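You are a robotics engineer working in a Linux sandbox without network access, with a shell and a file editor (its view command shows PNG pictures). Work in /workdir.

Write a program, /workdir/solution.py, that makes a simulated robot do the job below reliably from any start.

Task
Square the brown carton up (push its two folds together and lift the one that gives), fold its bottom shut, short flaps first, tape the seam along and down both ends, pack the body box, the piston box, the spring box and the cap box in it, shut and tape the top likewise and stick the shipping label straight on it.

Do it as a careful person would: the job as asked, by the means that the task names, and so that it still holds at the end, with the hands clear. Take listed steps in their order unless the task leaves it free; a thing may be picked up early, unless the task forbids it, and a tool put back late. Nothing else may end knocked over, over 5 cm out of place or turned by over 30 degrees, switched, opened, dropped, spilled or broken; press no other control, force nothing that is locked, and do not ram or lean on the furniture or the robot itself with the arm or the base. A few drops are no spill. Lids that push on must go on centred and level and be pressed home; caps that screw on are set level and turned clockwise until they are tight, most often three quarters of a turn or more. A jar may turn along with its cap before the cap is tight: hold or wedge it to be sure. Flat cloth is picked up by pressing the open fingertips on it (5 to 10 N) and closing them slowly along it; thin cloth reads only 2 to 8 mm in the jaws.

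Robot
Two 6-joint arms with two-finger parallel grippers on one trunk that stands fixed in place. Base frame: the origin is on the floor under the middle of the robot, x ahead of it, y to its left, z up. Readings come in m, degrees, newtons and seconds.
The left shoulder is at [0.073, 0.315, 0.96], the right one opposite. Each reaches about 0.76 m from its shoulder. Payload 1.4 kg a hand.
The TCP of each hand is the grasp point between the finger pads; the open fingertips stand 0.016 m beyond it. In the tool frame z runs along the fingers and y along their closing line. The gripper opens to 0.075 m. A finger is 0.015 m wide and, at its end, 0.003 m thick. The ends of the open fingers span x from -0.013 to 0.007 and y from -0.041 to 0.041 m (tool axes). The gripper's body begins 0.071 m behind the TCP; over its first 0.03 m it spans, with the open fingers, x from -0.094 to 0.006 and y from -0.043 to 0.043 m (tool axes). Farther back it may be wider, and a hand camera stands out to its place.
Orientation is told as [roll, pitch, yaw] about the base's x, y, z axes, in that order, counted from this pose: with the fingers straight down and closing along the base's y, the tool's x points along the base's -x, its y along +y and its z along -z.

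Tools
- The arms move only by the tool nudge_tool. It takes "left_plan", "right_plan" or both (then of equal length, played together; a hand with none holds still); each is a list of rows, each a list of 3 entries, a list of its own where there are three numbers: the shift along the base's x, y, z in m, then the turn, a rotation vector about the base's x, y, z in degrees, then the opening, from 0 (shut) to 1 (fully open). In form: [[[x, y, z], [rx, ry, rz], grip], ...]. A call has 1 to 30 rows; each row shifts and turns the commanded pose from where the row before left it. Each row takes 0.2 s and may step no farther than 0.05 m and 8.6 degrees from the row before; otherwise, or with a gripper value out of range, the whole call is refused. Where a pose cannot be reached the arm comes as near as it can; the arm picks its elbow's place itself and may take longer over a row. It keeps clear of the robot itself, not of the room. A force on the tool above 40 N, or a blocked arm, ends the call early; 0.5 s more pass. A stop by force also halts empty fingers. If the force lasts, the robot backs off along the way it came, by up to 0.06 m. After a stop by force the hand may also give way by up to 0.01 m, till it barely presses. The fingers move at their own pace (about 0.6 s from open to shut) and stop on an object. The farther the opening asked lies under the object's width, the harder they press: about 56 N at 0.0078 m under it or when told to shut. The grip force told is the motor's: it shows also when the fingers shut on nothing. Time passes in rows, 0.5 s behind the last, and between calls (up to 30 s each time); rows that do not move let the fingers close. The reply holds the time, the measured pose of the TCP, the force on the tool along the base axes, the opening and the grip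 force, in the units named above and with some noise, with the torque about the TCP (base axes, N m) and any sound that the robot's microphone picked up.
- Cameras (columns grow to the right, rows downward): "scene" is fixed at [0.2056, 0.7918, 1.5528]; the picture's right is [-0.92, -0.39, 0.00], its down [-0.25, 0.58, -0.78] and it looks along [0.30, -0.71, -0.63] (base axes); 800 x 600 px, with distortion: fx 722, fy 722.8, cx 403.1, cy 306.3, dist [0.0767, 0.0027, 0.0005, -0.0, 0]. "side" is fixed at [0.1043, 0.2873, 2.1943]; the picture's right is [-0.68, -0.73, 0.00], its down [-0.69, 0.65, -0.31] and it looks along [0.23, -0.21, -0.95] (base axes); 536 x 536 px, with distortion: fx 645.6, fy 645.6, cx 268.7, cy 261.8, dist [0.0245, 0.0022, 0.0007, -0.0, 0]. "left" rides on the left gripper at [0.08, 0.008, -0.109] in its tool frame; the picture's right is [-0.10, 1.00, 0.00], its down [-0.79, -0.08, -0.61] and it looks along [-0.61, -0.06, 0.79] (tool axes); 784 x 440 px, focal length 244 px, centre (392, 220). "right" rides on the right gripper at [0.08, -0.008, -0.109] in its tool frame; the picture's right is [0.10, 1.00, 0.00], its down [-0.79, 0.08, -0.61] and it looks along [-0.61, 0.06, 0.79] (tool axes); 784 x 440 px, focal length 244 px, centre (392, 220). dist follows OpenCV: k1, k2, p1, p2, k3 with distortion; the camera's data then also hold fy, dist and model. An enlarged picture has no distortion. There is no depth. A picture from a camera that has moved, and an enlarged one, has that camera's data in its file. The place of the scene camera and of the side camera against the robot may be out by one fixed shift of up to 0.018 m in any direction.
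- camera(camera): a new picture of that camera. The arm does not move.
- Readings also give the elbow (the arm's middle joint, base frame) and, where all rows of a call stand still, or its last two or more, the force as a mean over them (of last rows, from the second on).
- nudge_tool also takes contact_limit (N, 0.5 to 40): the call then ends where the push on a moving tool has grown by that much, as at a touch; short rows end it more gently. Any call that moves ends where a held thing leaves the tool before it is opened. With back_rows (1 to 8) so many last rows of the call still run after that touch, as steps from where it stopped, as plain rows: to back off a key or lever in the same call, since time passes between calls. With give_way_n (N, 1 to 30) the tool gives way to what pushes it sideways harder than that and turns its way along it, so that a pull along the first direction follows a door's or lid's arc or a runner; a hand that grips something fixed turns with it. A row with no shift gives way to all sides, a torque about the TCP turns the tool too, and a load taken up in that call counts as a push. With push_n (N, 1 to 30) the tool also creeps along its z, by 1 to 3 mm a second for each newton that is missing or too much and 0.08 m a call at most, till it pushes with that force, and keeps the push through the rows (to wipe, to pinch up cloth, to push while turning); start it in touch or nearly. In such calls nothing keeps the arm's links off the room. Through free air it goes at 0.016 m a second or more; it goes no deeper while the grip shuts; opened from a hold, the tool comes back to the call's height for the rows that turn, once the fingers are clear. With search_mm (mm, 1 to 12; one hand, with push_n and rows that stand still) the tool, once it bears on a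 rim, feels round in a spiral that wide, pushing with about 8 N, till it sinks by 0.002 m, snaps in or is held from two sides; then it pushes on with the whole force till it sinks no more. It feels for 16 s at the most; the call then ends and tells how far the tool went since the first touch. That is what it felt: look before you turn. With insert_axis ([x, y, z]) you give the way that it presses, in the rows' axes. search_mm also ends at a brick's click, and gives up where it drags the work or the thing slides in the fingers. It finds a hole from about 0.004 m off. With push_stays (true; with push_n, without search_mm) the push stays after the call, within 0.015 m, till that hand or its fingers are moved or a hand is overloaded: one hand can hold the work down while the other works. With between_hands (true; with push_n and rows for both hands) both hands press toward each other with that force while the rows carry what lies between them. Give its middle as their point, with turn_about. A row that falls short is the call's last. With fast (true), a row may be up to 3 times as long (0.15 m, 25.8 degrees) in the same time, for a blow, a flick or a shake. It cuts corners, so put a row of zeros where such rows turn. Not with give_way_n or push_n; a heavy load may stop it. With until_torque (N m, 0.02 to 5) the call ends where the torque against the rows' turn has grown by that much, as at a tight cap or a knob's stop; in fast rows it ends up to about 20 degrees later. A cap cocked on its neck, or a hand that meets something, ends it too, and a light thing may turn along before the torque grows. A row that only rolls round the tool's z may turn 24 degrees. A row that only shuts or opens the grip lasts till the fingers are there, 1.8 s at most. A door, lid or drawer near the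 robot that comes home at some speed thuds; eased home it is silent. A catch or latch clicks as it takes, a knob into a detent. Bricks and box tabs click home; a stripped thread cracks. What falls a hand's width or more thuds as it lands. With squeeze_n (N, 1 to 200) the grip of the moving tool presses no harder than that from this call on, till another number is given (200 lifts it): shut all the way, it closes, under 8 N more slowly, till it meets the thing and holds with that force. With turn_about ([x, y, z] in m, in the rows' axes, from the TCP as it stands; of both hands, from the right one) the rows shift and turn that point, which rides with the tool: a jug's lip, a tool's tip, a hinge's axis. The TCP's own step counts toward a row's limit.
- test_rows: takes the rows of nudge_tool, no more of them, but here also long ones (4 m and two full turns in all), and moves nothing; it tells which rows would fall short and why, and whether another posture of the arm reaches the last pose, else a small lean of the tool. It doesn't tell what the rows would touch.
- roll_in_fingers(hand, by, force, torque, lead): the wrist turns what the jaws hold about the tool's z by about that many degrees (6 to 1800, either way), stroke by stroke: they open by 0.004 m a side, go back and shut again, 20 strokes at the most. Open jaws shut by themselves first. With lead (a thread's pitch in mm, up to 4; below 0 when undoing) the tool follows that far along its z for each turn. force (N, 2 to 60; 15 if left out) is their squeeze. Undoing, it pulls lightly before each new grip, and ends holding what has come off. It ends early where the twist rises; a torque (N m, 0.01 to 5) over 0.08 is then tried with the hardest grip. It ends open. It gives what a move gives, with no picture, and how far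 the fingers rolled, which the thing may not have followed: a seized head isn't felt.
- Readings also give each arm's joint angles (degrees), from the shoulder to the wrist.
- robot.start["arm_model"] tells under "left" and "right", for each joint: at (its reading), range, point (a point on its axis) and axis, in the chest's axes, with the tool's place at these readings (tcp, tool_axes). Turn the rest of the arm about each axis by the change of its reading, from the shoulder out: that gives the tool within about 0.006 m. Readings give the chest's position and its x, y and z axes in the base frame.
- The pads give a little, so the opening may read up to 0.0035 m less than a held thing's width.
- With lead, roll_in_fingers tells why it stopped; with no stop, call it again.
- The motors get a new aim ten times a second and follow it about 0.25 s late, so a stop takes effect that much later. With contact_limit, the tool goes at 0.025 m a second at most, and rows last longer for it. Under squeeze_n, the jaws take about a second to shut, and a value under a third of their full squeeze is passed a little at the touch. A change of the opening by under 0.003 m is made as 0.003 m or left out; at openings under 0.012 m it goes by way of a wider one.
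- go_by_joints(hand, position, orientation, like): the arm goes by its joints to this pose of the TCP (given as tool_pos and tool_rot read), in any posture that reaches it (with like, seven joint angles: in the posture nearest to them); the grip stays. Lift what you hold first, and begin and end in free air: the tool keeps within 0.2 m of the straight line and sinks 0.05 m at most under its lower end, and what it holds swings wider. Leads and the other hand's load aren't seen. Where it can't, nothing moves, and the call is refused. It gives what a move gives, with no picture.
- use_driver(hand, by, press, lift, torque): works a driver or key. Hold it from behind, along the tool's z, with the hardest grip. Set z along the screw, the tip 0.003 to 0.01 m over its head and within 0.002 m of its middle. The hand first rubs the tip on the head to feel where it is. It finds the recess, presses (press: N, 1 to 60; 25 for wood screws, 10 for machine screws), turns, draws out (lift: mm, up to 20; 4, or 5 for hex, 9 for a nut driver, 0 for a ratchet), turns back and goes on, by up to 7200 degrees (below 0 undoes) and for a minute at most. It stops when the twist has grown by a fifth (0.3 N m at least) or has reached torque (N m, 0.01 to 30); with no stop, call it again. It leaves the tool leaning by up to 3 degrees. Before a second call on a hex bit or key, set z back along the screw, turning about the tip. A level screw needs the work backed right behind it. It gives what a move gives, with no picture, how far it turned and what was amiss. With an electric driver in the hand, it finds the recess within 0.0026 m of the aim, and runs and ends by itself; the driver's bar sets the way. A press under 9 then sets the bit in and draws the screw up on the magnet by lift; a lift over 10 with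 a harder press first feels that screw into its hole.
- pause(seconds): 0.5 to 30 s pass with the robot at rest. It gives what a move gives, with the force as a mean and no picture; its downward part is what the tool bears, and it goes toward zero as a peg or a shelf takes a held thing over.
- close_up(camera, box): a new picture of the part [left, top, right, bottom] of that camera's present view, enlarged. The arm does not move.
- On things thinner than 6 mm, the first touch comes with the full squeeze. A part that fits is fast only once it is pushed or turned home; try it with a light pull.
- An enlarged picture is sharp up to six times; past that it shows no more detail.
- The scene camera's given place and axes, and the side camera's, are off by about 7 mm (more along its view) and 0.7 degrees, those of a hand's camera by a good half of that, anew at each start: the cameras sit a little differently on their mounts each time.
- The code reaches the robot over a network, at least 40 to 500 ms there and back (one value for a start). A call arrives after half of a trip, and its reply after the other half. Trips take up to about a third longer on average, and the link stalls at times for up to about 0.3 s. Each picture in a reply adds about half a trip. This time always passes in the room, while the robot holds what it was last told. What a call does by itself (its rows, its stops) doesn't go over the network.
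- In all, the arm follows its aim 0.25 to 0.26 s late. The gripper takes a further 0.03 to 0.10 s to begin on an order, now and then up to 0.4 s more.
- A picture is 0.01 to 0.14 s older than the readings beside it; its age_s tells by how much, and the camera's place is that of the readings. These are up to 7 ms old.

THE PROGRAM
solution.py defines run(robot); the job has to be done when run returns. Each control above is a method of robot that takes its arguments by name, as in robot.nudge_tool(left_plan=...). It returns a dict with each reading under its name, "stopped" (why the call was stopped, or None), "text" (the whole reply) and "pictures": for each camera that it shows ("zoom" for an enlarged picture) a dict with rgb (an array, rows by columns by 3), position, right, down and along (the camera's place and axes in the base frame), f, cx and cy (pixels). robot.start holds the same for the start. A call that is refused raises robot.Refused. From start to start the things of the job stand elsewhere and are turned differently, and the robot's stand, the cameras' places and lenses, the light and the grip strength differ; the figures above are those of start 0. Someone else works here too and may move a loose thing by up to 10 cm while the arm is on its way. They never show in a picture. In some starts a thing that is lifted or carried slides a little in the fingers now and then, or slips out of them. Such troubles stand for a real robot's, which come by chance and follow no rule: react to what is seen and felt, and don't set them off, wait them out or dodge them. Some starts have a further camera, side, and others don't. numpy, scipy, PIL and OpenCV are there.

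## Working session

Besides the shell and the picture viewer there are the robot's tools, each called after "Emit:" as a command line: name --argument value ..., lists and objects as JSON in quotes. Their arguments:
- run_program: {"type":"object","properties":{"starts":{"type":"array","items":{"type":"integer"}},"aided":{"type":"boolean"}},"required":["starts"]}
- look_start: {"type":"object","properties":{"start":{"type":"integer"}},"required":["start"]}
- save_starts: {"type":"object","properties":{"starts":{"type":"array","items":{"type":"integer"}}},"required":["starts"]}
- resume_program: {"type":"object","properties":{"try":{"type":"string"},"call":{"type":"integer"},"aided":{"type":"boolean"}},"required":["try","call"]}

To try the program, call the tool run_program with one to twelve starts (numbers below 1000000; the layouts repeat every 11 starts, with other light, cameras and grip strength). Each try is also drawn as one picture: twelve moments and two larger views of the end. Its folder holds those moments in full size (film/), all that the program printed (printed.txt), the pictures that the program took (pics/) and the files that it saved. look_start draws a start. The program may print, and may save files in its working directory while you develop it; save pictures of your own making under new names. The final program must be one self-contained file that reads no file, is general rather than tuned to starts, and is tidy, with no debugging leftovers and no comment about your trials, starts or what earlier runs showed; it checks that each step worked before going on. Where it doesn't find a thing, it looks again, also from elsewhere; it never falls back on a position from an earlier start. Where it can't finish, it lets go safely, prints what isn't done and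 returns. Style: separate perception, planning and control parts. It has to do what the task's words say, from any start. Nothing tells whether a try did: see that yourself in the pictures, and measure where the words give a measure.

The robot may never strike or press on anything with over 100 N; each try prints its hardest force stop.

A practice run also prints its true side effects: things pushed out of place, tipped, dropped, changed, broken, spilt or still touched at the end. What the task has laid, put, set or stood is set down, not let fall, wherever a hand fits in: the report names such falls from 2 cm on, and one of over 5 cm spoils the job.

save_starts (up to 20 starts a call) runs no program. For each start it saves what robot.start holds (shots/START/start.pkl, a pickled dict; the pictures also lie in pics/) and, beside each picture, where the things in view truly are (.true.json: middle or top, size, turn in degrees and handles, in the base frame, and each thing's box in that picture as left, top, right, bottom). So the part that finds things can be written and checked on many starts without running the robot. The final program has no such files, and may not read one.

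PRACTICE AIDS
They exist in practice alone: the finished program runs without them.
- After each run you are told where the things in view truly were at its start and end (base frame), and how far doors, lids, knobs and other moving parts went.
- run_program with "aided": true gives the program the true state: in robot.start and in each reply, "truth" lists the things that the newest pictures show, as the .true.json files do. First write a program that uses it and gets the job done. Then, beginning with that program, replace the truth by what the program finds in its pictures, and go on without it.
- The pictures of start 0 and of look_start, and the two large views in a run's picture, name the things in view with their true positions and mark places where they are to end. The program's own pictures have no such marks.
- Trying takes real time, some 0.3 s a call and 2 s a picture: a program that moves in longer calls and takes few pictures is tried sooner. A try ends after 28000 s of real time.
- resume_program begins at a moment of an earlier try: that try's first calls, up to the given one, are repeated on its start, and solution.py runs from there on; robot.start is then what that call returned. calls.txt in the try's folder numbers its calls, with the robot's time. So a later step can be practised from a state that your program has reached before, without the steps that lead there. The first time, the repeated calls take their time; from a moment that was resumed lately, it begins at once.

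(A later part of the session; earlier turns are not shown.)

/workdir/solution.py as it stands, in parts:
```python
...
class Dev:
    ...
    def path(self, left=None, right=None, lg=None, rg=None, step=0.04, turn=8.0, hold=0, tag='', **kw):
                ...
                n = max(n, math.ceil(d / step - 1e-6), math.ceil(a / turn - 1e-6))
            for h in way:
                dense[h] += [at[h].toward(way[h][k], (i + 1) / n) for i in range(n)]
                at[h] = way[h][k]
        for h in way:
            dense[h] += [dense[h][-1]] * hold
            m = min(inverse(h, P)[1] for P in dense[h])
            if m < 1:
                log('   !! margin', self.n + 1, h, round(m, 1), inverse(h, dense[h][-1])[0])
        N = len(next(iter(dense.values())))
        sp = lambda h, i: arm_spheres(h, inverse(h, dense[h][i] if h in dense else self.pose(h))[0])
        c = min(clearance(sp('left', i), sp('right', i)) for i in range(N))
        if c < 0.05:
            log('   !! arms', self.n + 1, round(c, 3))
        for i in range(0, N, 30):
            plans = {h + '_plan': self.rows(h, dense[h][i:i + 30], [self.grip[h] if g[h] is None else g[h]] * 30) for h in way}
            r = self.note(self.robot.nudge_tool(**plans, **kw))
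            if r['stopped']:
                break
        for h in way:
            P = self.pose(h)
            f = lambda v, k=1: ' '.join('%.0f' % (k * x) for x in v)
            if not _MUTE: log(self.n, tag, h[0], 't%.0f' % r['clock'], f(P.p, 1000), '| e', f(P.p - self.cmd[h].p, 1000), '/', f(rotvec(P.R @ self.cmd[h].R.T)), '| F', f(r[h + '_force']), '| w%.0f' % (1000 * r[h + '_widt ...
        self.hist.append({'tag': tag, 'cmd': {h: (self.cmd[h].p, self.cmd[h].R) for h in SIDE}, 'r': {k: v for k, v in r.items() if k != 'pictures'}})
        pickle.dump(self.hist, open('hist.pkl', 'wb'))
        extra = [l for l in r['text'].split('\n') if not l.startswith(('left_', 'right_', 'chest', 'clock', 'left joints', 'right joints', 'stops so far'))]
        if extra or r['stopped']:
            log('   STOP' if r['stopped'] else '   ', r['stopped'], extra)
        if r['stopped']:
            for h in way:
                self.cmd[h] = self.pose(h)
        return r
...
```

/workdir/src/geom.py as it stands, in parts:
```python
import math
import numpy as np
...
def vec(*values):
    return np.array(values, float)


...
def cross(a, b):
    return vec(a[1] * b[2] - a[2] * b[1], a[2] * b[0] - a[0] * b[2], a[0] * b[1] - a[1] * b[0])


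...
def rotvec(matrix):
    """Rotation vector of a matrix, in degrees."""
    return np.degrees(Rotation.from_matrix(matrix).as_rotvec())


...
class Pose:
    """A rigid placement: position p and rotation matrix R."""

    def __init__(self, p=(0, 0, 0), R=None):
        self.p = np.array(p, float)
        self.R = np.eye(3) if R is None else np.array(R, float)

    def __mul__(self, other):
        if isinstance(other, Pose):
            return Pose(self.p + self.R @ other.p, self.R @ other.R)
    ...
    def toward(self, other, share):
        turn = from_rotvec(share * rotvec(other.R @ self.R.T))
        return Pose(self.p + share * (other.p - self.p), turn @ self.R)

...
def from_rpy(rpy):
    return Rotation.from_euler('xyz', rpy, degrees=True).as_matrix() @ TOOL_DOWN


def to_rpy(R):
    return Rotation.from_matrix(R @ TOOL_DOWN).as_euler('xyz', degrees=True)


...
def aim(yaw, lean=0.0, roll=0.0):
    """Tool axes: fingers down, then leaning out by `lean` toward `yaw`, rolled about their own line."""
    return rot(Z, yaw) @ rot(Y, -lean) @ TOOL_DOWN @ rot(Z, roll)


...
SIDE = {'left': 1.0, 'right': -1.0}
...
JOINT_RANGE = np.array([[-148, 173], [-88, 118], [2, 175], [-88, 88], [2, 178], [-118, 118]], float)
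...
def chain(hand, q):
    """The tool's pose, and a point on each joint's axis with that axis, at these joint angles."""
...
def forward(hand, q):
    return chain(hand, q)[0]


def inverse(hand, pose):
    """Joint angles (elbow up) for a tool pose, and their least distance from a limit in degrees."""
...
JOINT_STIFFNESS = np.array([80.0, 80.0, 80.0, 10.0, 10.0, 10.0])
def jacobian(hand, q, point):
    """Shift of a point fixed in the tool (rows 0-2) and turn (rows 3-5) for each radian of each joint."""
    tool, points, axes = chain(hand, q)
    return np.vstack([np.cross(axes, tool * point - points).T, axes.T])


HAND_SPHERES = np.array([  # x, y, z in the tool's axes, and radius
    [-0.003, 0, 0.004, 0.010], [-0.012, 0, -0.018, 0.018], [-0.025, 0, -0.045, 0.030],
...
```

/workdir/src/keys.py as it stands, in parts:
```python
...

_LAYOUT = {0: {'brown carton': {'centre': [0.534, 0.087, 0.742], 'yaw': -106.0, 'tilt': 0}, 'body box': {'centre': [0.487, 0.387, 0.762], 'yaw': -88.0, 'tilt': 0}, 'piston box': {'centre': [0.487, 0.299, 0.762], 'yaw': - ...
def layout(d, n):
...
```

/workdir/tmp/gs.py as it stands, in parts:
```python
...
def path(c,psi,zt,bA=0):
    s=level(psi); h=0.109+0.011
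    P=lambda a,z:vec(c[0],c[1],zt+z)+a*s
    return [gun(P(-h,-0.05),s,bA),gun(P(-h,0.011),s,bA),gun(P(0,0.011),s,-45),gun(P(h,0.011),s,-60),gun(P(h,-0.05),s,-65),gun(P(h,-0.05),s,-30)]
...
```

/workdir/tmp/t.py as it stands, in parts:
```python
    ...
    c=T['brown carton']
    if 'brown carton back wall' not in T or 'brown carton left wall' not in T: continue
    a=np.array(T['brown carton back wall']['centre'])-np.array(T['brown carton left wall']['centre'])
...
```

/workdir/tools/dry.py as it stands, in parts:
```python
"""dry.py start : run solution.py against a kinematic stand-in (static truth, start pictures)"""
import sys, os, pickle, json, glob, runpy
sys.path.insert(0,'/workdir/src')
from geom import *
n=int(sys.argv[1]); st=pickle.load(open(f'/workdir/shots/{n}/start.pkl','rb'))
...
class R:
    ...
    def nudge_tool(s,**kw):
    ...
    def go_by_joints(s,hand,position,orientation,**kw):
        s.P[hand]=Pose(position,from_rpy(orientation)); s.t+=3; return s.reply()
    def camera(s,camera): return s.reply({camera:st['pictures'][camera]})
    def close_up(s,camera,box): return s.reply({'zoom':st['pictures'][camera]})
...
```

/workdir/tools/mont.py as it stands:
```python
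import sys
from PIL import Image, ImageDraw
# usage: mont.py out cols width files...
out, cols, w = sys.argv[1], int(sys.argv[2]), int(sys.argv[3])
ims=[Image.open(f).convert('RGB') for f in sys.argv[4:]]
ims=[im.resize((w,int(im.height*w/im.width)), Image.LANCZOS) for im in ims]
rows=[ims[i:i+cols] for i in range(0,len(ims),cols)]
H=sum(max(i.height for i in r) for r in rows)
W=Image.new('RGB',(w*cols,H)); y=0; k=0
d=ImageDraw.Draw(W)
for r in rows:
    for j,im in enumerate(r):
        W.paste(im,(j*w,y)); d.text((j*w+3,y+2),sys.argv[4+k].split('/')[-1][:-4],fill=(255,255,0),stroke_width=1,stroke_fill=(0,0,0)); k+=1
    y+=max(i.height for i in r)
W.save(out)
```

```bash
cd /workdir; mkdir -p old; cp src/geom.py old/geom_v1.py; cp src/dev.py old/dev_v1.py; python3 - <<'E'
s=open('src/geom.py').read()
a=s.index('HAND_SPHERES =')
s=s[:a].rstrip()+'\n'
open('src/geom.py','w').write(s)
E
cat > src/space.py <<'E'


# ---------------------------------------------------------------------------
# Planning: room for the arms
# ---------------------------------------------------------------------------

TABLE_Z = 0.74
FULL_OPENING = 0.075
FINGERTIP = vec(0, 0, 0.016)

# Spheres (x, y, z in the tool's axes, radius) that stand for one shut finger and for the rest of the hand.
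FINGER_SPHERES = np.array([[-0.003, 0.001, 0.010, 0.006], [-0.007, 0.002, -0.003, 0.010],
                           [-0.014, 0.004, -0.022, 0.016], [-0.024, 0.006, -0.050, 0.024]])
PALM_SPHERES = np.array([
    [-0.020, 0.020, -0.086, 0.028], [-0.020, -0.020, -0.086, 0.028], [-0.068, 0.020, -0.082, 0.028],
    [-0.068, -0.020, -0.082, 0.028], [-0.044, 0, -0.125, 0.040], [-0.044, 0, -0.165, 0.045],
    [0.015, 0, -0.135, 0.013], [0.050, 0, -0.128, 0.013], [0.090, 0, -0.120, 0.028]])
LINK_SHARES = np.array([(1 - s) * np.eye(4)[i] + s * np.eye(4)[i + 1]
                        for i, n in enumerate((5, 6, 2)) for s in np.linspace(0, 1, n + 1)[1:]])
LINKS = len(LINK_SHARES)
FINGERS = slice(LINKS + len(PALM_SPHERES), LINKS + len(PALM_SPHERES) + 2 * len(FINGER_SPHERES))


class Box:
    """A block in the room: its middle and axes, and its half sizes."""

    def __init__(self, frame, half):
        self.frame, self.half = frame, np.array(half, float)

    def moved(self, pose):
        return Box(pose * self.frame, self.half)

    def corners(self):
        return self.frame * (self.half * np.array([(x, y, z) for x in (-1, 1) for y in (-1, 1) for z in (-1, 1)]))


class Room:
    """A set of blocks to keep clear of; the table and the robot's own trunk are always among them."""

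    FIXED = [Box(Pose((0.7, 0, TABLE_Z - 0.2)), (0.5, 1.2, 0.2)), Box(Pose((0, 0, 0.70)), (0.13, 0.44, 0.225)),
             Box(Pose((-0.02, 0, 1.4)), (0.07, 0.07, 0.5))]

    def __init__(self, boxes=()):
        self.boxes = list(boxes)
        every = self.FIXED + self.boxes
        self.middles = np.array([box.frame.p for box in every])[:, None]
        self.axes = np.array([box.frame.R for box in every])
        self.halves = np.array([box.half for box in every])[:, None]

    def plus(self, boxes):
        return Room(self.boxes + list(boxes))

    def gap(self, spheres):
        """Least gap between the spheres and the blocks."""
        over = np.abs((spheres[:, :3] - self.middles) @ self.axes) - self.halves
        outside = np.sqrt((np.maximum(over, 0) ** 2).sum(axis=2)) + np.minimum(over.max(axis=2), 0)
        return (outside - spheres[:, 3]).min()


def hand_spheres(opening=0.0, held=None):
    """The hand at this opening (m), with the spheres of what it holds, in the tool's axes."""
    finger = FINGER_SPHERES + (0, opening / 2, 0, 0)
    return np.vstack([PALM_SPHERES, finger, finger * (1, -1, 1, 1)] + ([] if held is None else [held]))


SHUT_HAND, OPEN_HAND = hand_spheres(), hand_spheres(FULL_OPENING)


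def arm_spheres(hand, q, shape=SHUT_HAND):
    """Spheres (x, y, z, radius) that stand for the arm and its hand at these joint angles."""
    tool, points, _ = chain(hand, q)
    spheres = np.empty((LINKS + len(shape), 4))
    spheres[:LINKS, :3], spheres[:LINKS, 3] = LINK_SHARES @ points[1:5], 0.044
    spheres[LINKS:, :3], spheres[LINKS:, 3] = tool * shape[:, :3], shape[:, 3]
    return spheres


def clearance(a, b):
    """Least gap between two sets of spheres."""
    return (np.sqrt(((a[:, None, :3] - b[None, :, :3]) ** 2).sum(axis=2)) - a[:, None, 3] - b[None, :, 3]).min()


def ease(room, left=None, right=None, shapes=None, fingers=None):
    """How freely the arms stand at these poses: 1 is ample, 0 is just enough.

    The fingers, which are meant to touch the work, are only kept clear of the room `fingers`."""
    marks, arms = [], []
    for hand, pose in (('left', left), ('right', right)):
        if pose is not None:
            q, margin = inverse(hand, pose)
            spheres = arm_spheres(hand, q, (shapes or {}).get(hand, SHUT_HAND))
            arms.append(spheres)
            marks += [(margin - 4) / 14, (room.gap(spheres[7:FINGERS.start]) - 0.005) / 0.025]
            if fingers is not None:
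                marks.append(fingers.gap(spheres[FINGERS]) / 0.015)
    if len(arms) == 2:
        marks.append((clearance(*arms) - 0.035) / 0.04)
    return blend(marks)


def blend(marks):
    """One mark for many: close to the least of them, and no gain from those that are ample."""
    marks = np.minimum(marks, 1.5)
    return marks.min() + 0.02 * (marks.mean() - marks.min())


def best(score, bounds, rounds=8, samples=50):
    """The parameters within the bounds that score highest, by a narrowing random search, and their score."""
    low, high = np.array(bounds, float).T
    chance = np.random.default_rng(0)
    first = [(low + high) / 2] + list(chance.uniform(low, high, (4 * samples, len(low))))
    leaders = sorted(((score(*trial), trial) for trial in first), key=lambda entry: -entry[0])[:3]
    for k in range(rounds):
        for i, (mark, top) in enumerate(leaders):
            for _ in range(samples // len(leaders) + 5):
                nudge = chance.normal(size=len(low)) * (chance.random(len(low)) < 0.6)
                trial = np.clip(top + nudge * (high - low) * 0.25 * 0.7 ** k, low, high)
                value = score(*trial)
                if value > mark:
                    mark, top = value, trial
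            leaders[i] = mark, top
        leaders = sorted(leaders, key=lambda entry: -entry[0])[:3 if k < rounds // 2 else 1]
    return leaders[0][1], leaders[0][0]


def sweep(stations, step=7.0):
    """Joint angles along straight lines between these, no farther apart than the step."""
    out = [stations[0]]
    for a, b in zip(stations, stations[1:]):
        n = max(1, math.ceil(np.abs((b - a) * (1.5, 1.5, 1.3, 1, 1, 0.7)).max() / step))
        out += [a + (b - a) * (i + 1) / n for i in range(n)]
    return out


def route(hand, start, goal, room, shape, other):
    """Joint angles for a way through free air past the room and the other arm's spheres, and its least gap."""
    def gap(q):
        spheres = arm_spheres(hand, q, shape)
        return min(room.gap(spheres[7:]), clearance(spheres, other) - 0.025)

    ends = [inverse(hand, pose)[0] for pose in (start, goal)]
    slack = [max(0.0, 0.025 - gap(q)) for q in ends]

    def least(stations):
        way = sweep(stations)
        spare = [max(s * max(0.0, 1 - np.abs(q - end).max() / 14) for s, end in zip(slack, ends)) for q in way]
        return min(gap(q) + s for q, s in zip(way, spare))

    def detour(*p):
        vias = [inverse(hand, Pose(pose.p + p[i:i + 3], pose.toward(far, p[i + 3]).R))
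                for pose, far, i in ((start, goal, 0), (goal, start, 4))]
        return [ends[0], vias[0][0], vias[1][0], ends[1]], min(vias[0][1], vias[1][1])

    def score(*p):
        stations, margin = detour(*p)
        if margin < 4:
            return (margin - 4) / 100 - 0.2
        return min(least(stations), 0.025) - 1e-5 * np.abs(np.diff(stations, axis=0)).sum()

    stations = ends
    if least(stations) < 0.02:
        stations = max(stations, detour(*best(score, [(-0.14, 0.1), (-0.16, 0.16), (-0.02, 0.2), (0, 0.5)] * 2, 6, 24)[0])[0],
                       key=least)
    return sweep(stations), least(stations)
E
cat > src/control.py <<'E'


# ---------------------------------------------------------------------------
# Control
# ---------------------------------------------------------------------------

JOINT_DRAG = np.array([0.22, 0.9, 0.45, 0.45, 0.58, 0.42])
NO_FORCE = np.zeros(3)


class Failed(Exception):
    """A step of the job did not work."""


class Arms:
    """Moves the two soft arms, aiming off so that they stand where wanted and push as wanted."""

    def __init__(self, robot):
        self.robot = robot
        self.reading = robot.start
        self.offset = {hand: np.zeros(6) for hand in SIDE}
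        self.order = {hand: self._told(hand) for hand in SIDE}
        self.goal = {hand: (self.pose(hand), NO_FORCE) for hand in SIDE}
        self.drag = {hand: np.zeros(6) for hand in SIDE}
        self.grip = {hand: min(1.0, self.width(hand) / FULL_OPENING) for hand in SIDE}
        self.point = {hand: FINGERTIP for hand in SIDE}
        self.load = {hand: None for hand in SIDE}
        self.held = {hand: None for hand in SIDE}
        self.astray = set()

    def _told(self, hand):
        return Pose(self.reading[hand + '_tool_pos'], from_rpy(self.reading[hand + '_tool_rot']))

    def joints(self, hand):
        return inverse(hand, self._told(hand))[0] + self.offset[hand]

    def pose(self, hand):
        return forward(hand, self.joints(hand))

    def tip(self, hand):
        return self.pose(hand) * self.point[hand]

    def width(self, hand):
        return self.reading[hand + '_width']

    def force(self, hand):
        return np.array(self.reading[hand + '_force'], float)

    def shape(self, hand):
        return hand_spheres(self.width(hand), self.held[hand])

    def spheres(self, hand):
        return arm_spheres(hand, self.joints(hand), self.shape(hand))

    def _aimed(self, hand, q, step, force):
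        """The order under which the arm, arriving by this step, stands at q and pushes with this force."""
        self.drag[hand] = np.clip(self.drag[hand] + step / 0.15, -1, 1)
        torque = jacobian(hand, q, self.point[hand])[:3].T @ force
        if self.load[hand] is not None:
            middle, weight = self.load[hand]
            torque = torque + jacobian(hand, q, middle)[2] * weight
        q = q - self.offset[hand] + np.degrees(torque / JOINT_STIFFNESS) + JOINT_DRAG * self.drag[hand]
        return forward(hand, np.clip(q, JOINT_RANGE[:, 0] + 0.5, JOINT_RANGE[:, 1] - 0.5))

    def _play(self, ways, grips, hold, **options):
        """Run lists of (joint angles, force), one for each moving hand. Tells whether they ran to the end."""
        orders = {hand: [] for hand in ways}
        for hand, way in ways.items():
            last = inverse(hand, self.goal[hand][0])[0]
            for q, force in way:
                orders[hand].append(self._aimed(hand, q, q - last, force))
                last = q
            self.goal[hand] = (forward(hand, last), way[-1][1])
            self.grip[hand] = grips.get(hand, self.grip[hand])
        plans = {hand: [] for hand in ways}
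        for k in range(len(next(iter(orders.values())))):
            gaps = [self.order[hand].gap(orders[hand][k]) for hand in ways]
            n = max(1, *(math.ceil(max(distance / 0.049, angle / 8.4)) for distance, angle in gaps))
            for hand in ways:
                a, b = self.order[hand], orders[hand][k]
                row = [((b.p - a.p) / n).tolist(), (rotvec(b.R @ a.R.T) / n).tolist(), float(self.grip[hand])]
                plans[hand] += [row] * n
                self.order[hand] = b
        for hand in ways:
            plans[hand] += [[[0.0] * 3, [0.0] * 3, float(self.grip[hand])]] * hold
        for k in range(0, len(next(iter(plans.values()))), 30):
            self.reading = self.robot.nudge_tool(**{hand + '_plan': plans[hand][k:k + 30] for hand in ways}, **options)
            short = 'out of reach' in self.reading['text']
            if self.reading['stopped'] or short:
                for hand in ways:
                    self.order[hand], self.goal[hand] = self._told(hand), (self.pose(hand), NO_FORCE)
                self.astray |= set(ways) if short else set()
                trace(self, ways)  #DEV
                return False
        trace(self, ways)  #DEV
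        return True

    def move(self, left=None, right=None, grips=None, step=0.03, turn=6.0, hold=1, **options):
        """Go in straight lines through poses, or (pose, force) pairs; two hands keep in step."""
        grips = grips or {}
        keys = {hand: [key if isinstance(key, tuple) else (key, NO_FORCE) for key in (way if isinstance(way, list) else [way])]
                for hand, way in (('left', left), ('right', right)) if way is not None}
        count = max([len(way) for way in keys.values()] + [1])
        for hand in grips:
            keys.setdefault(hand, [self.goal[hand]])
        keys = {hand: [self.goal[hand]] + way + way[-1:] * (count - len(way)) for hand, way in keys.items()}
        ways = {hand: [] for hand in keys}
        for k in range(count):
            legs = {hand: way[k:k + 2] for hand, way in keys.items()}
            n = max(1, *(math.ceil(max(*(np.array(a.gap(b)) / (step, turn)), np.linalg.norm(g - f) / 2.5) - 1e-6)
                         for (a, f), (b, g) in legs.values()))
            for hand, ((a, f), (b, g)) in legs.items():
                ways[hand] += [(inverse(hand, a.toward(b, s))[0], f + s * (g - f)) for s in np.arange(1, n + 1) / n]
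        return self._play(ways, grips, hold, **options)

    def push(self, hold=1, **forces):
        """Push with these forces from where the hands stand."""
        return self.move(**{hand: (self.pose(hand), force) for hand, force in forces.items()}, hold=hold)

    def set_grip(self, hold=3, **grips):
        return self.move(grips=grips, hold=hold)

    def travel(self, room, left=None, right=None, grips=None):
        """Go through free air to these poses, round the room's blocks and each other."""
        grips = grips or {}
        goals = {hand: pose for hand, pose in (('left', left), ('right', right)) if pose is not None}
        for hand in self.astray & set(goals):
            told = self._told(hand)
            self.reading = self.robot.go_by_joints(hand=hand, position=told.p.tolist(), orientation=to_rpy(told.R).tolist())
            self.order[hand] = told
            self.astray.discard(hand)
        shapes = {hand: hand_spheres(max(self.width(hand), FULL_OPENING * grips.get(hand, 0)), self.held[hand]) for hand in SIDE}
        options = []
        for turns in itertools.permutations(goals):
            spheres, ways, gap = {hand: self.spheres(hand) for hand in SIDE}, {}, 1.0
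            for hand in turns:
                ways[hand], least = route(hand, self.pose(hand), goals[hand], room, shapes[hand], spheres[OTHER[hand]])
                spheres[hand], gap = arm_spheres(hand, ways[hand][-1], shapes[hand]), min(gap, least)
            options.append((gap, ways))
            if gap > 0.012:
                break
        gap, ways = max(options, key=lambda option: option[0])
        if gap < 0.012: log('   !! route gap', round(gap, 3), list(ways))  #DEV
        if gap < -0.01:
            raise Failed('there is no free way for the arms')
        count = max(len(way) for way in ways.values())
        together = {hand: way + way[-1:] * (count - len(way)) for hand, way in ways.items()}
        legs = [{hand: way} for hand, way in ways.items()]
        if len(ways) == 2 and all(clearance(arm_spheres('left', a, shapes['left']), arm_spheres('right', b, shapes['right'])) > 0.05
                                  for a, b in zip(together['left'], together['right'])):
            legs = [together]
        for leg in legs:
            if not self._play({hand: [(q, NO_FORCE) for q in way] for hand, way in leg.items()}, grips, 1):
                raise Failed('an arm was stopped on its way')

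    def picture(self, camera, box=None):
        reply = self.robot.camera(camera=camera) if box is None else self.robot.close_up(camera=camera, box=[int(v) for v in box])
        seen(self, reply)  #DEV
        return reply['pictures'][camera if box is None else 'zoom']
E
sed -i 's/^import math$/import itertools\nimport math/; s/^SIDE = {.*$/&\nOTHER = {'"'"'left'"'"': '"'"'right'"'"', '"'"'right'"'"': '"'"'left'"'"'}/' src/geom.py
cat > src/dev.py <<'E'

# ---- development helpers ----
from PIL import Image
import pickle, time, sys, os
np.set_printoptions(precision=3, suppress=True, linewidth=170)
_LOG = open('log.txt', 'w')
T = {}
_N = [0]
def log(*a):
    print(*[round(x, 3) if isinstance(x, float) else x for x in a], file=_LOG, flush=True)
def truth(r):
    T.update({t['name'].replace('brown carton ', ''): t for t in r.get('truth') or []})
class Counted:
    def __init__(self, robot, n=0):
        self._r = robot; self.start = robot.start; self.Refused = robot.Refused; _N[0] = n; truth(robot.start)
    def __getattr__(self, name):
        def call(**kw):
            r = getattr(self._r, name)(**kw); _N[0] += 1; truth(r); return r
        return call
def angles():
    t = T
    if 'brown carton' in t:
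        log('      ', ' '.join('%s=%.0f' % (''.join(w[0] for w in n.replace('back', 'k').split()[:2]), t[n]['now']) for n in sorted(t, key=lambda n: n.split()[1:2]) if 'now' in t[n] and (abs(t[n]['now']) > 1.5) and n not in ('back wall', 'right wall')), '|', *[t['brown carton'][k] for k in ('centre', 'yaw', 'tilt')])
QUIET = [False]
def trace(arms, ways):
    r = arms.reading
    f = lambda v, k=1: ' '.join('%.0f' % (k * x) for x in v)
    out = []
    for h, way in ways.items():
        P, W = arms.pose(h), forward(h, way[-1][0])
        out.append('%s %s e %s/%s F %s w%.0f' % (h[0].upper(), f(P.p, 1000), f(P.p - W.p, 1000), f(rotvec(P.R @ W.R.T)), f(r[h + '_force']), 1000 * r[h + '_width']))
        m = min(inverse(h, forward(h, q))[1] for q, _ in way)
        if m < 2: log('   !! margin', _N[0], h, round(m, 1), way[-1][0].round())
    if not QUIET[0]: log(_N[0], sys._getframe(3).f_code.co_name[:8], 't%.0f' % r['clock'], ' | '.join(out))
    extra = [l[:150] for l in r['text'].split('\n') if l and not l.startswith(('left_', 'right_', 'chest', 'clock', 'left joints', 'right joints', 'stops so far'))]
    if extra or r['stopped']:
        log('   !! STOP' if r['stopped'] else '   !', _N[0], (r['stopped'] or '')[:110], extra)
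    n = len(next(iter(ways.values())))
    c = min(clearance(*[arm_spheres(h, ways[h][i][0] if h in ways else arms.joints(h), arms.shape(h)) for h in SIDE]) for i in range(n))
    if c < 0.03: log('   !! arms', _N[0], round(c, 3))
def seen(arms, reply):
    pass
_CAMS = {}
def project(pic, pts):
    d = np.atleast_2d(pts) - pic['position']; z = d @ pic['along']
    return np.c_[pic['cx'] + pic['f'] * (d @ pic['right']) / z, pic['cy'] + pic['f'] * (d @ pic['down']) / z]
def keep(arms, pic, name):
    Image.fromarray(pic['rgb']).save(name + '.png')
    pickle.dump({'pic': {k: v for k, v in pic.items() if k != 'rgb'}, 'state': {k: v for k, v in arms.reading.items() if k not in ('pictures', 'truth')}, 'truth': dict(T)}, open(name + '.pkl', 'wb'))
def shot(arms, cam, name):
    pic = arms.picture(cam); keep(arms, pic, name); return pic
def zoom(arms, cam, point, radius, name):
    if cam not in _CAMS:
        _CAMS[cam] = arms.robot.start.get('pictures', {}).get(cam) or arms.picture(cam)
    pic = _CAMS[cam]
    u, v = project(pic, point)[0]
    s = radius * pic['f'] / np.linalg.norm(point - pic['position'])
    H, W = pic['rgb'].shape[:2]
    sx, sy = min(s * W / H, W / 2), min(s, H / 2)
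    u, v = np.clip(u, sx, W - sx), np.clip(v, sy, H - sy)
    keep(arms, arms.picture(cam, [u - sx, v - sy, u + sx, v + sy]), name)
def _pack(v):
    if isinstance(v, Pose): return ('Pose', v.p, v.R)
    if isinstance(v, dict): return {k: _pack(x) for k, x in v.items()}
    if isinstance(v, (tuple, list)): return type(v)(_pack(x) for x in v)
    if type(v).__module__ not in ('builtins', 'numpy') and hasattr(v, '__dict__'): return ('Obj', type(v).__name__, _pack(vars(v)))
    return v
def _unpack(v):
    if isinstance(v, tuple) and len(v) == 3 and isinstance(v[0], str) and v[0] == 'Pose': return Pose(v[1], v[2])
    if isinstance(v, tuple) and len(v) == 3 and isinstance(v[0], str) and v[0] == 'Obj':
        o = object.__new__(globals()[v[1]]); vars(o).update(_unpack(v[2])); return o
    if isinstance(v, dict): return {k: _unpack(x) for k, x in v.items()}
    if isinstance(v, (tuple, list)): return type(v)(_unpack(x) for x in v)
    return v
def checkpoint(name, arms, state):
    log('== checkpoint', name, 'call', _N[0])
    pickle.dump(_pack({'n': _N[0], 'arms': {k: v for k, v in vars(arms).items() if k not in ('robot', 'reading')}, 'state': state, 'T': dict(T)}), open('cp_%s.pkl' % name, 'wb'))
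def restore(run, name, arms):
    S = _unpack(pickle.load(open('/workdir/runs/%s/cp_%s.pkl' % (run, name), 'rb')))
    vars(arms).update(S['arms']); _N[0] = S['n']
    for k, v in S['T'].items(): T.setdefault(k, v)
    return S['state']
E
cat > tools/mk.sh <<'E'
#!/bin/bash
# mk.sh files : build an experiment into solution.py
cd /workdir; cat src/geom.py src/space.py src/control.py src/dev.py src/keys.py "$@" > solution.py; python3 -m py_compile solution.py
E
cat > exp/e14.py <<'E'
def run(robot):
    robot = Counted(robot); arms = Arms(robot); QUIET[0] = True
    tray = vec(*T['body box']['centre']) + (0.06, -0.04, 0)
    room = Room([Box(Pose((0.5, 0, 0.77)), (0.3, 0.7, 0.06)), Box(Pose((0.88, 0.1, 0.9)), (0.15, 0.3, 0.2))])
    rng = np.random.default_rng(1)
    for hand in SIDE:
        park = forward(OTHER[hand], vec(-50, 10, 90, 70, 90, 0))
        arms.travel(room, **{OTHER[hand]: park})
        poses = []
        while len(poses) < 20:
            P = Pose(rng.uniform((0.25, -0.25, 0.85), (0.55, 0.45, 1.08)), aim(rng.uniform(-90, 90), rng.uniform(0, 80), rng.uniform(-110, 110)))
            c = P * vec(0.08, 0, -0.109); along = P.R @ vec(-0.61, 0, 0.79); right = P.R[:, 1]; down = cross(along, right)
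            d = tray - c
            if ease(room, **{hand: P, OTHER[hand]: park}, fingers=room) > 0.6 and d @ along > 0.1 and abs(d @ right) < 1.0 * (d @ along) and -0.6 < (d @ down) / (d @ along) < 0.1:
                poses.append(P)
        for k in range(len(poses)):
            P = min(poses, key=lambda P: np.abs(inverse(hand, P)[0] - arms.joints(hand)).max()); poses.remove(P)
            arms.travel(room, **{hand: P})
            r = robot.camera(camera=hand)
            T.clear(); truth(r)
            keep(arms, r['pictures'][hand], '%s%02d' % (hand, k))
E
sed -i "s/^from geom import \*/from geom import */" tools/dry.py; tools/mk.sh exp/e14.py; time python3 tools/dry.py 5; python3 tools/dry.py 3
```

```text
start 5 calls 82 t 113
start 3 calls 83 t 117
real	0m7.578s
user	0m7.631s
sys	0m0.064s
```

Emit:
run_program --starts '[5,3,16]' --aided true

```text
start 5: the program ran to its end; ended at 128 s after 82 calls; force stops 0; side effects: none; picture: runs/021_start5/film.png
truly, at the start (base frame, m): brown carton middle [0.545, 0.173, 0.742], turned -88.0 degrees; body box middle [0.437, 0.437, 0.762], turned -88.0 degrees; brown carton inside top [0.503, 0.172, 0.818], turned -88.0 degrees; piston box middle [0.437, 0.349, 0.762], turned -93.0 degrees; spring box middle [0.559, 0.437, 0.762], turned -91.0 degrees; cap box middle [0.559, 0.349, 0.762], turned -87.0 degrees; shipping label middle [0.433, -0.351, 0.815], turned -106.0 degrees; brown carton back bottom flap middle [0.464, 0.021, 0.751], turned to 0.0 degrees (shut 90.0, open 0.0); brown carton right bottom flap middle [0.468, -0.009, 0.744], turned to -0.0 degrees (shut 90.0, open 0.0); brown carton front bottom flap middle [0.459, 0.171, 0.742], turned to 0.0 degrees (shut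 90.0, open 0.0); brown carton left bottom flap middle [0.462, 0.201, 0.748], turned to 0.0 degrees (shut 90.0, open 0.0); brown carton back wall middle [0.55, 0.023, 0.751], turned to 178.0 degrees (shut 90.0, open 0.0); brown carton left wall middle [0.544, 0.203, 0.748], turned to 2.0 degrees (shut 90.0, open 0.0); red tape gun middle [0.538, -0.175, 0.769], turned -2.0 degrees; grey goods tray middle [0.498, 0.393, 0.745], turned -90.0 degrees; brown carton back top flap middle [0.636, 0.026, 0.751], turned to 0.0 degrees (shut 90.0, open 0.0)
truly, at the end (base frame, m): brown carton middle [0.545, 0.173, 0.742], turned -88.0 degrees; body box middle [0.437, 0.437, 0.762], turned -88.0 degrees; brown carton inside top [0.503, 0.172, 0.818], turned -88.0 degrees; piston box middle [0.437, 0.349, 0.762], turned -93.0 degrees; spring box middle [0.559, 0.437, 0.762], turned -91.0 degrees; cap box middle [0.559, 0.349, 0.762], turned -87.0 degrees; shipping label middle [0.433, -0.351, 0.815], turned -106.0 degrees; red tape gun middle [0.538, -0.175, 0.769], turned -2.0 degrees; brown carton right bottom flap middle [0.468, -0.009, 0.744], turned to -0.0 degrees (shut 90.0, open 0.0); brown carton right wall middle [0.551, -0.007, 0.744], turned to 2.0 degrees (shut 90.0, open 0.0); brown carton back bottom flap middle [0.464, 0.021, 0.751], turned to 0.0 degrees (shut 90.0, open 0.0); brown carton back wall middle [0.55, 0.023, 0.751], turned to 178.0 degrees (shut 90.0, open 0.0); brown carton right top flap middle [0.633, -0.004, 0.744], turned to -0.0 degrees (shut 90.0, open 0.0); brown carton back top flap middle [0.636, 0.026, 0.751], turned to 0.0 degrees (shut 90.0, open 0.0); label feeder middle [0.458, -0.358, 0.777], turned -106.0 degrees; brown carton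 front bottom flap middle [0.459, 0.171, 0.742], turned to 0.0 degrees (shut 90.0, open 0.0)
truly, parts that move: brown carton back bottom flap turns from 90 (shut) to 0 (open) degrees: 0 at the start, 0 to 0 on the way, 0 at the end; brown carton right bottom flap turns from 90 (shut) to 0 (open) degrees: -0 at the start, -0 to -0 on the way, -0 at the end; brown carton front bottom flap turns from 90 (shut) to 0 (open) degrees: 0 at the start, 0 to 0 on the way, 0 at the end; brown carton left bottom flap turns from 90 (shut) to 0 (open) degrees: 0 at the start, 0 to 0 on the way, 0 at the end; brown carton back wall turns from 90 (shut) to 0 (open) degrees: 178 at the start, 178 to 178 on the way, 178 at the end; brown carton left wall turns from 90 (shut) to 0 (open) degrees: 2 at the start, 2 to 2 on the way, 2 at the end; brown carton back top flap turns from 90 (shut) to 0 (open) degrees: 0 at the start, 0 to 0 on the way, 0 at the end; brown carton left top flap turns from 90 (shut) to 0 (open) degrees: 0 at the start, 0 to 0 on the way, 0 at the end

start 3: the program ran to its end; ended at 151 s after 82 calls; force stops 0; side effects: none; picture: runs/021_start3/film.png
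truly, at the start (base frame, m): brown carton middle [0.42, 0.167, 0.742], turned -78.0 degrees; body box middle [0.387, 0.437, 0.762], turned -88.0 degrees; brown carton inside top [0.379, 0.158, 0.818], turned -78.0 degrees; piston box middle [0.387, 0.349, 0.762], turned -93.0 degrees; spring box middle [0.509, 0.437, 0.762], turned -91.0 degrees; cap box middle [0.509, 0.349, 0.762], turned -87.0 degrees; shipping label middle [0.422, -0.337, 0.815], turned -97.0 degrees; label feeder middle [0.448, -0.34, 0.777], turned -97.0 degrees; grey goods tray middle [0.448, 0.393, 0.745], turned -90.0 degrees; brown carton left bottom flap middle [0.333, 0.179, 0.748], turned to 0.0 degrees (shut 90.0, open 0.0); brown carton left wall middle [0.414, 0.196, 0.748], turned to 2.0 degrees (shut 90.0, open 0.0); brown carton front bottom flap middle [0.336, 0.149, 0.742], turned to 0.0 degrees (shut 90.0, open 0.0); brown carton left top flap middle [0.494, 0.213, 0.748], turned to 0.0 degrees (shut 90.0, open 0.0); red tape gun middle [0.461, -0.164, 0.769], turned -3.0 degrees; brown carton front top flap middle [0.504, 0.185, 0.742], turned to 0.0 degrees (shut 90.0, open 0.0); blue t-shirt middle [0.652, -0.419, 0.78], its own corners (two of the hem, then the upper outer ends) [[0.696, -0.478, 0.745], [0.648, -0.442, 0.745], [0.659, -0.32, 0.745], [0.735, -0.458, 0.745]], the middle of its top edge [0.645, -0.394, 0.801], 17% lying open
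truly, at the end (base frame, m): brown carton middle [0.42, 0.167, 0.742], turned -78.0 degrees; body box middle [0.387, 0.437, 0.762], turned -88.0 degrees; brown carton inside top [0.379, 0.158, 0.818], turned -78.0 degrees; piston box middle [0.387, 0.349, 0.762], turned -93.0 degrees; spring box middle [0.509, 0.437, 0.762], turned -91.0 degrees; cap box middle [0.509, 0.349, 0.762], turned -87.0 degrees; shipping label middle [0.422, -0.337, 0.815], turned -97.0 degrees; brown carton front bottom flap middle [0.336, 0.149, 0.742], turned to 0.0 degrees (shut 90.0, open 0.0); brown carton left bottom flap middle [0.333, 0.179, 0.748], turned to 0.0 degrees (shut 90.0, open 0.0); brown carton back bottom flap middle [0.367, 0.002, 0.751], turned to 0.0 degrees (shut 90.0, open 0.0); brown carton right bottom flap middle [0.377, -0.027, 0.744], turned to -0.0 degrees (shut 90.0, open 0.0); brown carton left wall middle [0.414, 0.196, 0.748], turned to 2.0 degrees (shut 90.0, open 0.0); brown carton back wall middle [0.451, 0.02, 0.751], turned to 178.0 degrees (shut 90.0, open 0.0); grey goods tray middle [0.448, 0.393, 0.745], turned -90.0 degrees; brown carton right wall middle [0.458, -0.01, 0.744], turned to 2.0 degrees (shut 90.0, open 0.0); brown carton left top flap middle [0.494, 0.213, 0.748], turned to 0.0 degrees (shut 90.0, open 0.0)
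truly, parts that move: brown carton left bottom flap turns from 90 (shut) to 0 (open) degrees: 0 at the start, 0 to 0 on the way, 0 at the end; brown carton left wall turns from 90 (shut) to 0 (open) degrees: 2 at the start, 2 to 2 on the way, 2 at the end; brown carton front bottom flap turns from 90 (shut) to 0 (open) degrees: 0 at the start, 0 to 0 on the way, 0 at the end; brown carton left top flap turns from 90 (shut) to 0 (open) degrees: 0 at the start, 0 to 0 on the way, 0 at the end; brown carton front top flap turns from 90 (shut) to 0 (open) degrees: 0 at the start, 0 to 0 on the way, 0 at the end; brown carton back bottom flap turns from 90 (shut) to 0 (open) degrees: 0 at the start, 0 to 0 on the way, 0 at the end; brown carton back wall turns from 90 (shut) to 0 (open) degrees: 178 at the start, 178 to 178 on the way, 178 at the end; brown carton back top flap turns from 90 (shut) to 0 (open) degrees: 0 at the start, 0 to 0 on the way, 0 at the end

start 16: the program ran to its end; ended at 134 s after 82 calls; force stops 0; side effects: none; picture: runs/021_start16/film.png
truly, at the start (base frame, m): brown carton middle [0.545, 0.173, 0.742], turned -88.0 degrees; body box middle [0.437, 0.437, 0.762], turned -88.0 degrees; brown carton inside top [0.503, 0.172, 0.818], turned -88.0 degrees; piston box middle [0.437, 0.349, 0.762], turned -93.0 degrees; spring box middle [0.559, 0.437, 0.762], turned -91.0 degrees; cap box middle [0.559, 0.349, 0.762], turned -87.0 degrees; shipping label middle [0.433, -0.351, 0.815], turned -106.0 degrees; brown carton back bottom flap middle [0.464, 0.021, 0.751], turned to 0.0 degrees (shut 90.0, open 0.0); brown carton right bottom flap middle [0.468, -0.009, 0.744], turned to -0.0 degrees (shut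 90.0, open 0.0); brown carton front bottom flap middle [0.459, 0.171, 0.742], turned to 0.0 degrees (shut 90.0, open 0.0); brown carton left bottom flap middle [0.462, 0.201, 0.748], turned to 0.0 degrees (shut 90.0, open 0.0); brown carton back wall middle [0.55, 0.023, 0.751], turned to 178.0 degrees (shut 90.0, open 0.0); brown carton left wall middle [0.544, 0.203, 0.748], turned to 2.0 degrees (shut 90.0, open 0.0); red tape gun middle [0.538, -0.175, 0.769], turned -2.0 degrees; grey goods tray middle [0.498, 0.393, 0.745], turned -90.0 degrees; brown carton back top flap middle [0.636, 0.026, 0.751], turned to 0.0 degrees (shut 90.0, open 0.0)
truly, at the end (base frame, m): brown carton middle [0.545, 0.173, 0.742], turned -88.0 degrees; body box middle [0.437, 0.437, 0.762], turned -88.0 degrees; brown carton inside top [0.503, 0.172, 0.818], turned -88.0 degrees; piston box middle [0.437, 0.349, 0.762], turned -93.0 degrees; spring box middle [0.559, 0.437, 0.762], turned -91.0 degrees; cap box middle [0.559, 0.349, 0.762], turned -87.0 degrees; shipping label middle [0.433, -0.351, 0.815], turned -106.0 degrees; red tape gun middle [0.538, -0.175, 0.769], turned -2.0 degrees; brown carton right bottom flap middle [0.468, -0.009, 0.744], turned to -0.0 degrees (shut 90.0, open 0.0); brown carton right wall middle [0.551, -0.007, 0.744], turned to 2.0 degrees (shut 90.0, open 0.0); brown carton back bottom flap middle [0.464, 0.021, 0.751], turned to 0.0 degrees (shut 90.0, open 0.0); brown carton back wall middle [0.55, 0.023, 0.751], turned to 178.0 degrees (shut 90.0, open 0.0); brown carton right top flap middle [0.633, -0.004, 0.744], turned to -0.0 degrees (shut 90.0, open 0.0); brown carton back top flap middle [0.636, 0.026, 0.751], turned to 0.0 degrees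 (shut 90.0, open 0.0); label feeder middle [0.458, -0.358, 0.777], turned -106.0 degrees; brown carton front bottom flap middle [0.459, 0.171, 0.742], turned to 0.0 degrees (shut 90.0, open 0.0)
truly, parts that move: brown carton back bottom flap turns from 90 (shut) to 0 (open) degrees: 0 at the start, 0 to 0 on the way, 0 at the end; brown carton right bottom flap turns from 90 (shut) to 0 (open) degrees: -0 at the start, -0 to -0 on the way, -0 at the end; brown carton front bottom flap turns from 90 (shut) to 0 (open) degrees: 0 at the start, 0 to 0 on the way, 0 at the end; brown carton left bottom flap turns from 90 (shut) to 0 (open) degrees: 0 at the start, 0 to 0 on the way, 0 at the end; brown carton back wall turns from 90 (shut) to 0 (open) degrees: 178 at the start, 178 to 178 on the way, 178 at the end; brown carton left wall turns from 90 (shut) to 0 (open) degrees: 2 at the start, 2 to 2 on the way, 2 at the end; brown carton back top flap turns from 90 (shut) to 0 (open) degrees: 0 at the start, 0 to 0 on the way, 0 at the end; brown carton left top flap turns from 90 (shut) to 0 (open) degrees: 0 at the start, 0 to 0 on the way, 0 at the end
```

```bash
cd /workdir; cat runs/021_start*/log.txt | cut -c1-200 | head; python3 - <<'E'
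import pickle
for k in (0,7):
    d=pickle.load(open('/workdir/runs/021_start5/left%02d.pkl'%k,'rb'))
    print([(n,t.get('box')) for n,t in d['truth'].items() if 'box' in t])
E
```

```text
   ! 1  ['the right forearm leant on something, up to 16 N']
   ! 2  ['the right forearm leant on something, up to 17 N']
   ! 4  ['the right forearm leant on something, up to 14 N']
   ! 6  ['the right forearm leant on something, up to 15 N']
   ! 8  ['the right forearm leant on something, up to 16 N']
   ! 10  ['the right forearm leant on something, up to 17 N']
   ! 12  ['the right forearm leant on something, up to 15 N']
   ! 14  ['the right forearm leant on something, up to 15 N']
   ! 16  ['the right forearm leant on something, up to 17 N']
   ! 18  ['the right forearm leant on something, up to 15 N']
[]
[]
```

```bash
cd /workdir
python3 tools/mont.py tmp/m.png 3 520 runs/021_start5/{left02,left11,right05}.png runs/021_start3/{left02,right11,right05}.png runs/021_start16/{left06,left15,right15}.png
```

```text
(no output)
```

View /workdir/tmp/m.png

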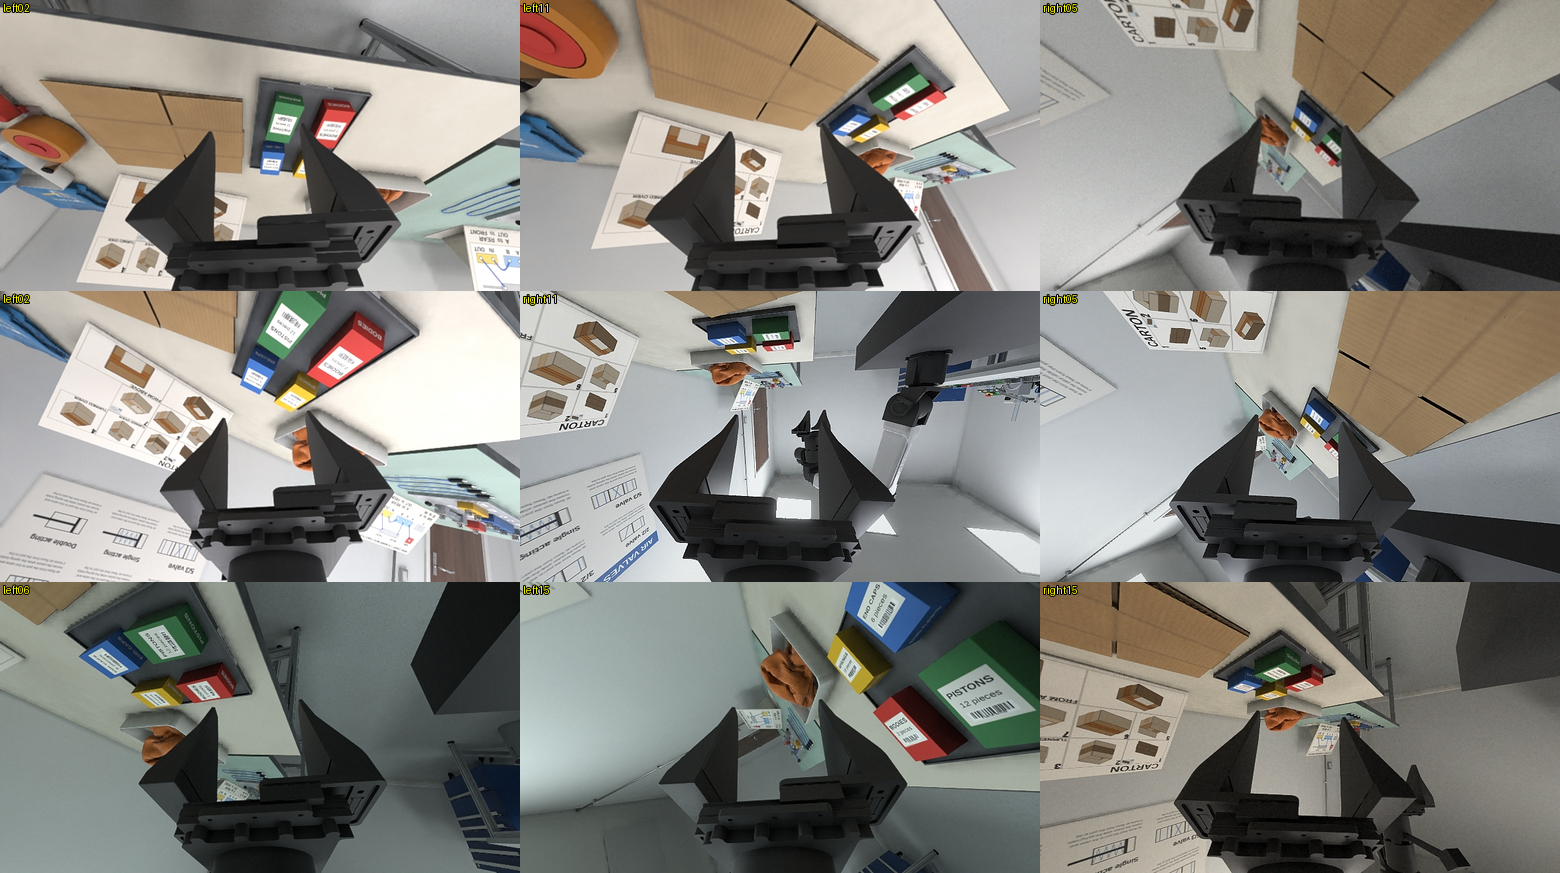

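```bash
cd /workdir; python3 - <<'E'
import sys,glob; sys.path.insert(0,'tools')
from rect import *
np.set_printoptions(precision=2,suppress=True,linewidth=170)
def logc(rgb):
    L=np.log(rgb.astype(np.float32)+6); return np.stack([L[...,0]-L[...,1],L[...,1]-L[...,2],L.mean(-1)],-1)
S={}
for n in range(20):
    st=pickle.load(open(f'shots/{n}/start.pkl','rb')); T={}
    for f in glob.glob(f'shots/{n}/pics/*.true.json'):
        for t in json.load(open(f))['things']: T[t['name']]=t
    for cam in ('scene','side'):
        pic=st['pictures'][cam]; c=logc(pic['rgb']); fl=c.reshape(-1,3); br=fl[fl[:,2]>np.percentile(fl[:,2],55)]; w=np.median(br,0); c=c-w
        seen={t['name']:t for t in json.load(open(f'shots/{n}/pics/000_{cam}.true.json'))['things']}
        for name,t in seen.items():
            if 'box' not in t: continue
            if name.endswith(' box') or name in('brown carton back wall','red tape gun','grey goods tray','label feeder'):
                l,tp,r,b=t['box']; p=c[max(tp,0):b,max(l,0):r].reshape(-1,3)
                if len(p)<50: continue
                sat=np.hypot(p[:,0],p[:,1])
                q=p[sat>np.percentile(sat,70)] if name not in('grey goods tray','label feeder') else p[p[:,2]<np.percentile(p[:,2],25)]
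                if name=='red tape gun':
                    o=q[q[:,1]>0.4]; 
                    if len(o)>10: S.setdefault('tape',[]).append(np.median(o,0))
                    q=q[q[:,1]<0.3]
                if len(q): S.setdefault(name,[]).append(np.median(q,0))
        S.setdefault('white',[]).append(w)
for k,v in S.items(): print(k,len(v),*np.percentile(v,[8,50,92],axis=0).T)
E
```

```text
body box 39 [0.76 0.92 1.06] [0.   0.04 0.09] [-1.05 -0.52 -0.45]
piston box 38 [-0.58 -0.51 -0.43] [0.3  0.35 0.41] [-1.05 -0.65 -0.5 ]
spring box 39 [0.15 0.18 0.21] [0.73 0.9  1.12] [-0.79 -0.21 -0.11]
cap box 40 [-0.48 -0.42 -0.36] [-0.49 -0.47 -0.42] [-1.02 -0.38 -0.29]
brown carton back wall 32 [0.19 0.21 0.22] [0.28 0.31 0.32] [-0.48 -0.43 -0.37]
white 40 [-0.02  0.    0.04] [-0.01  0.03  0.07] [5.   5.19 5.32]
grey goods tray 30 [-0.04 -0.03  0.  ] [-0.05 -0.02  0.  ] [-1.46 -1.1  -0.79]
tape 22 [0.37 0.4  0.43] [0.52 0.6  0.74] [-1.   -0.65 -0.55]
red tape gun 22 [0.6  0.92 0.95] [0.02 0.07 0.11] [-0.89 -0.81 -0.66]
label feeder 5 [-0.05 -0.03 -0.02] [-0.08 -0.06 -0.04] [-1.54 -1.17 -1.13]
```

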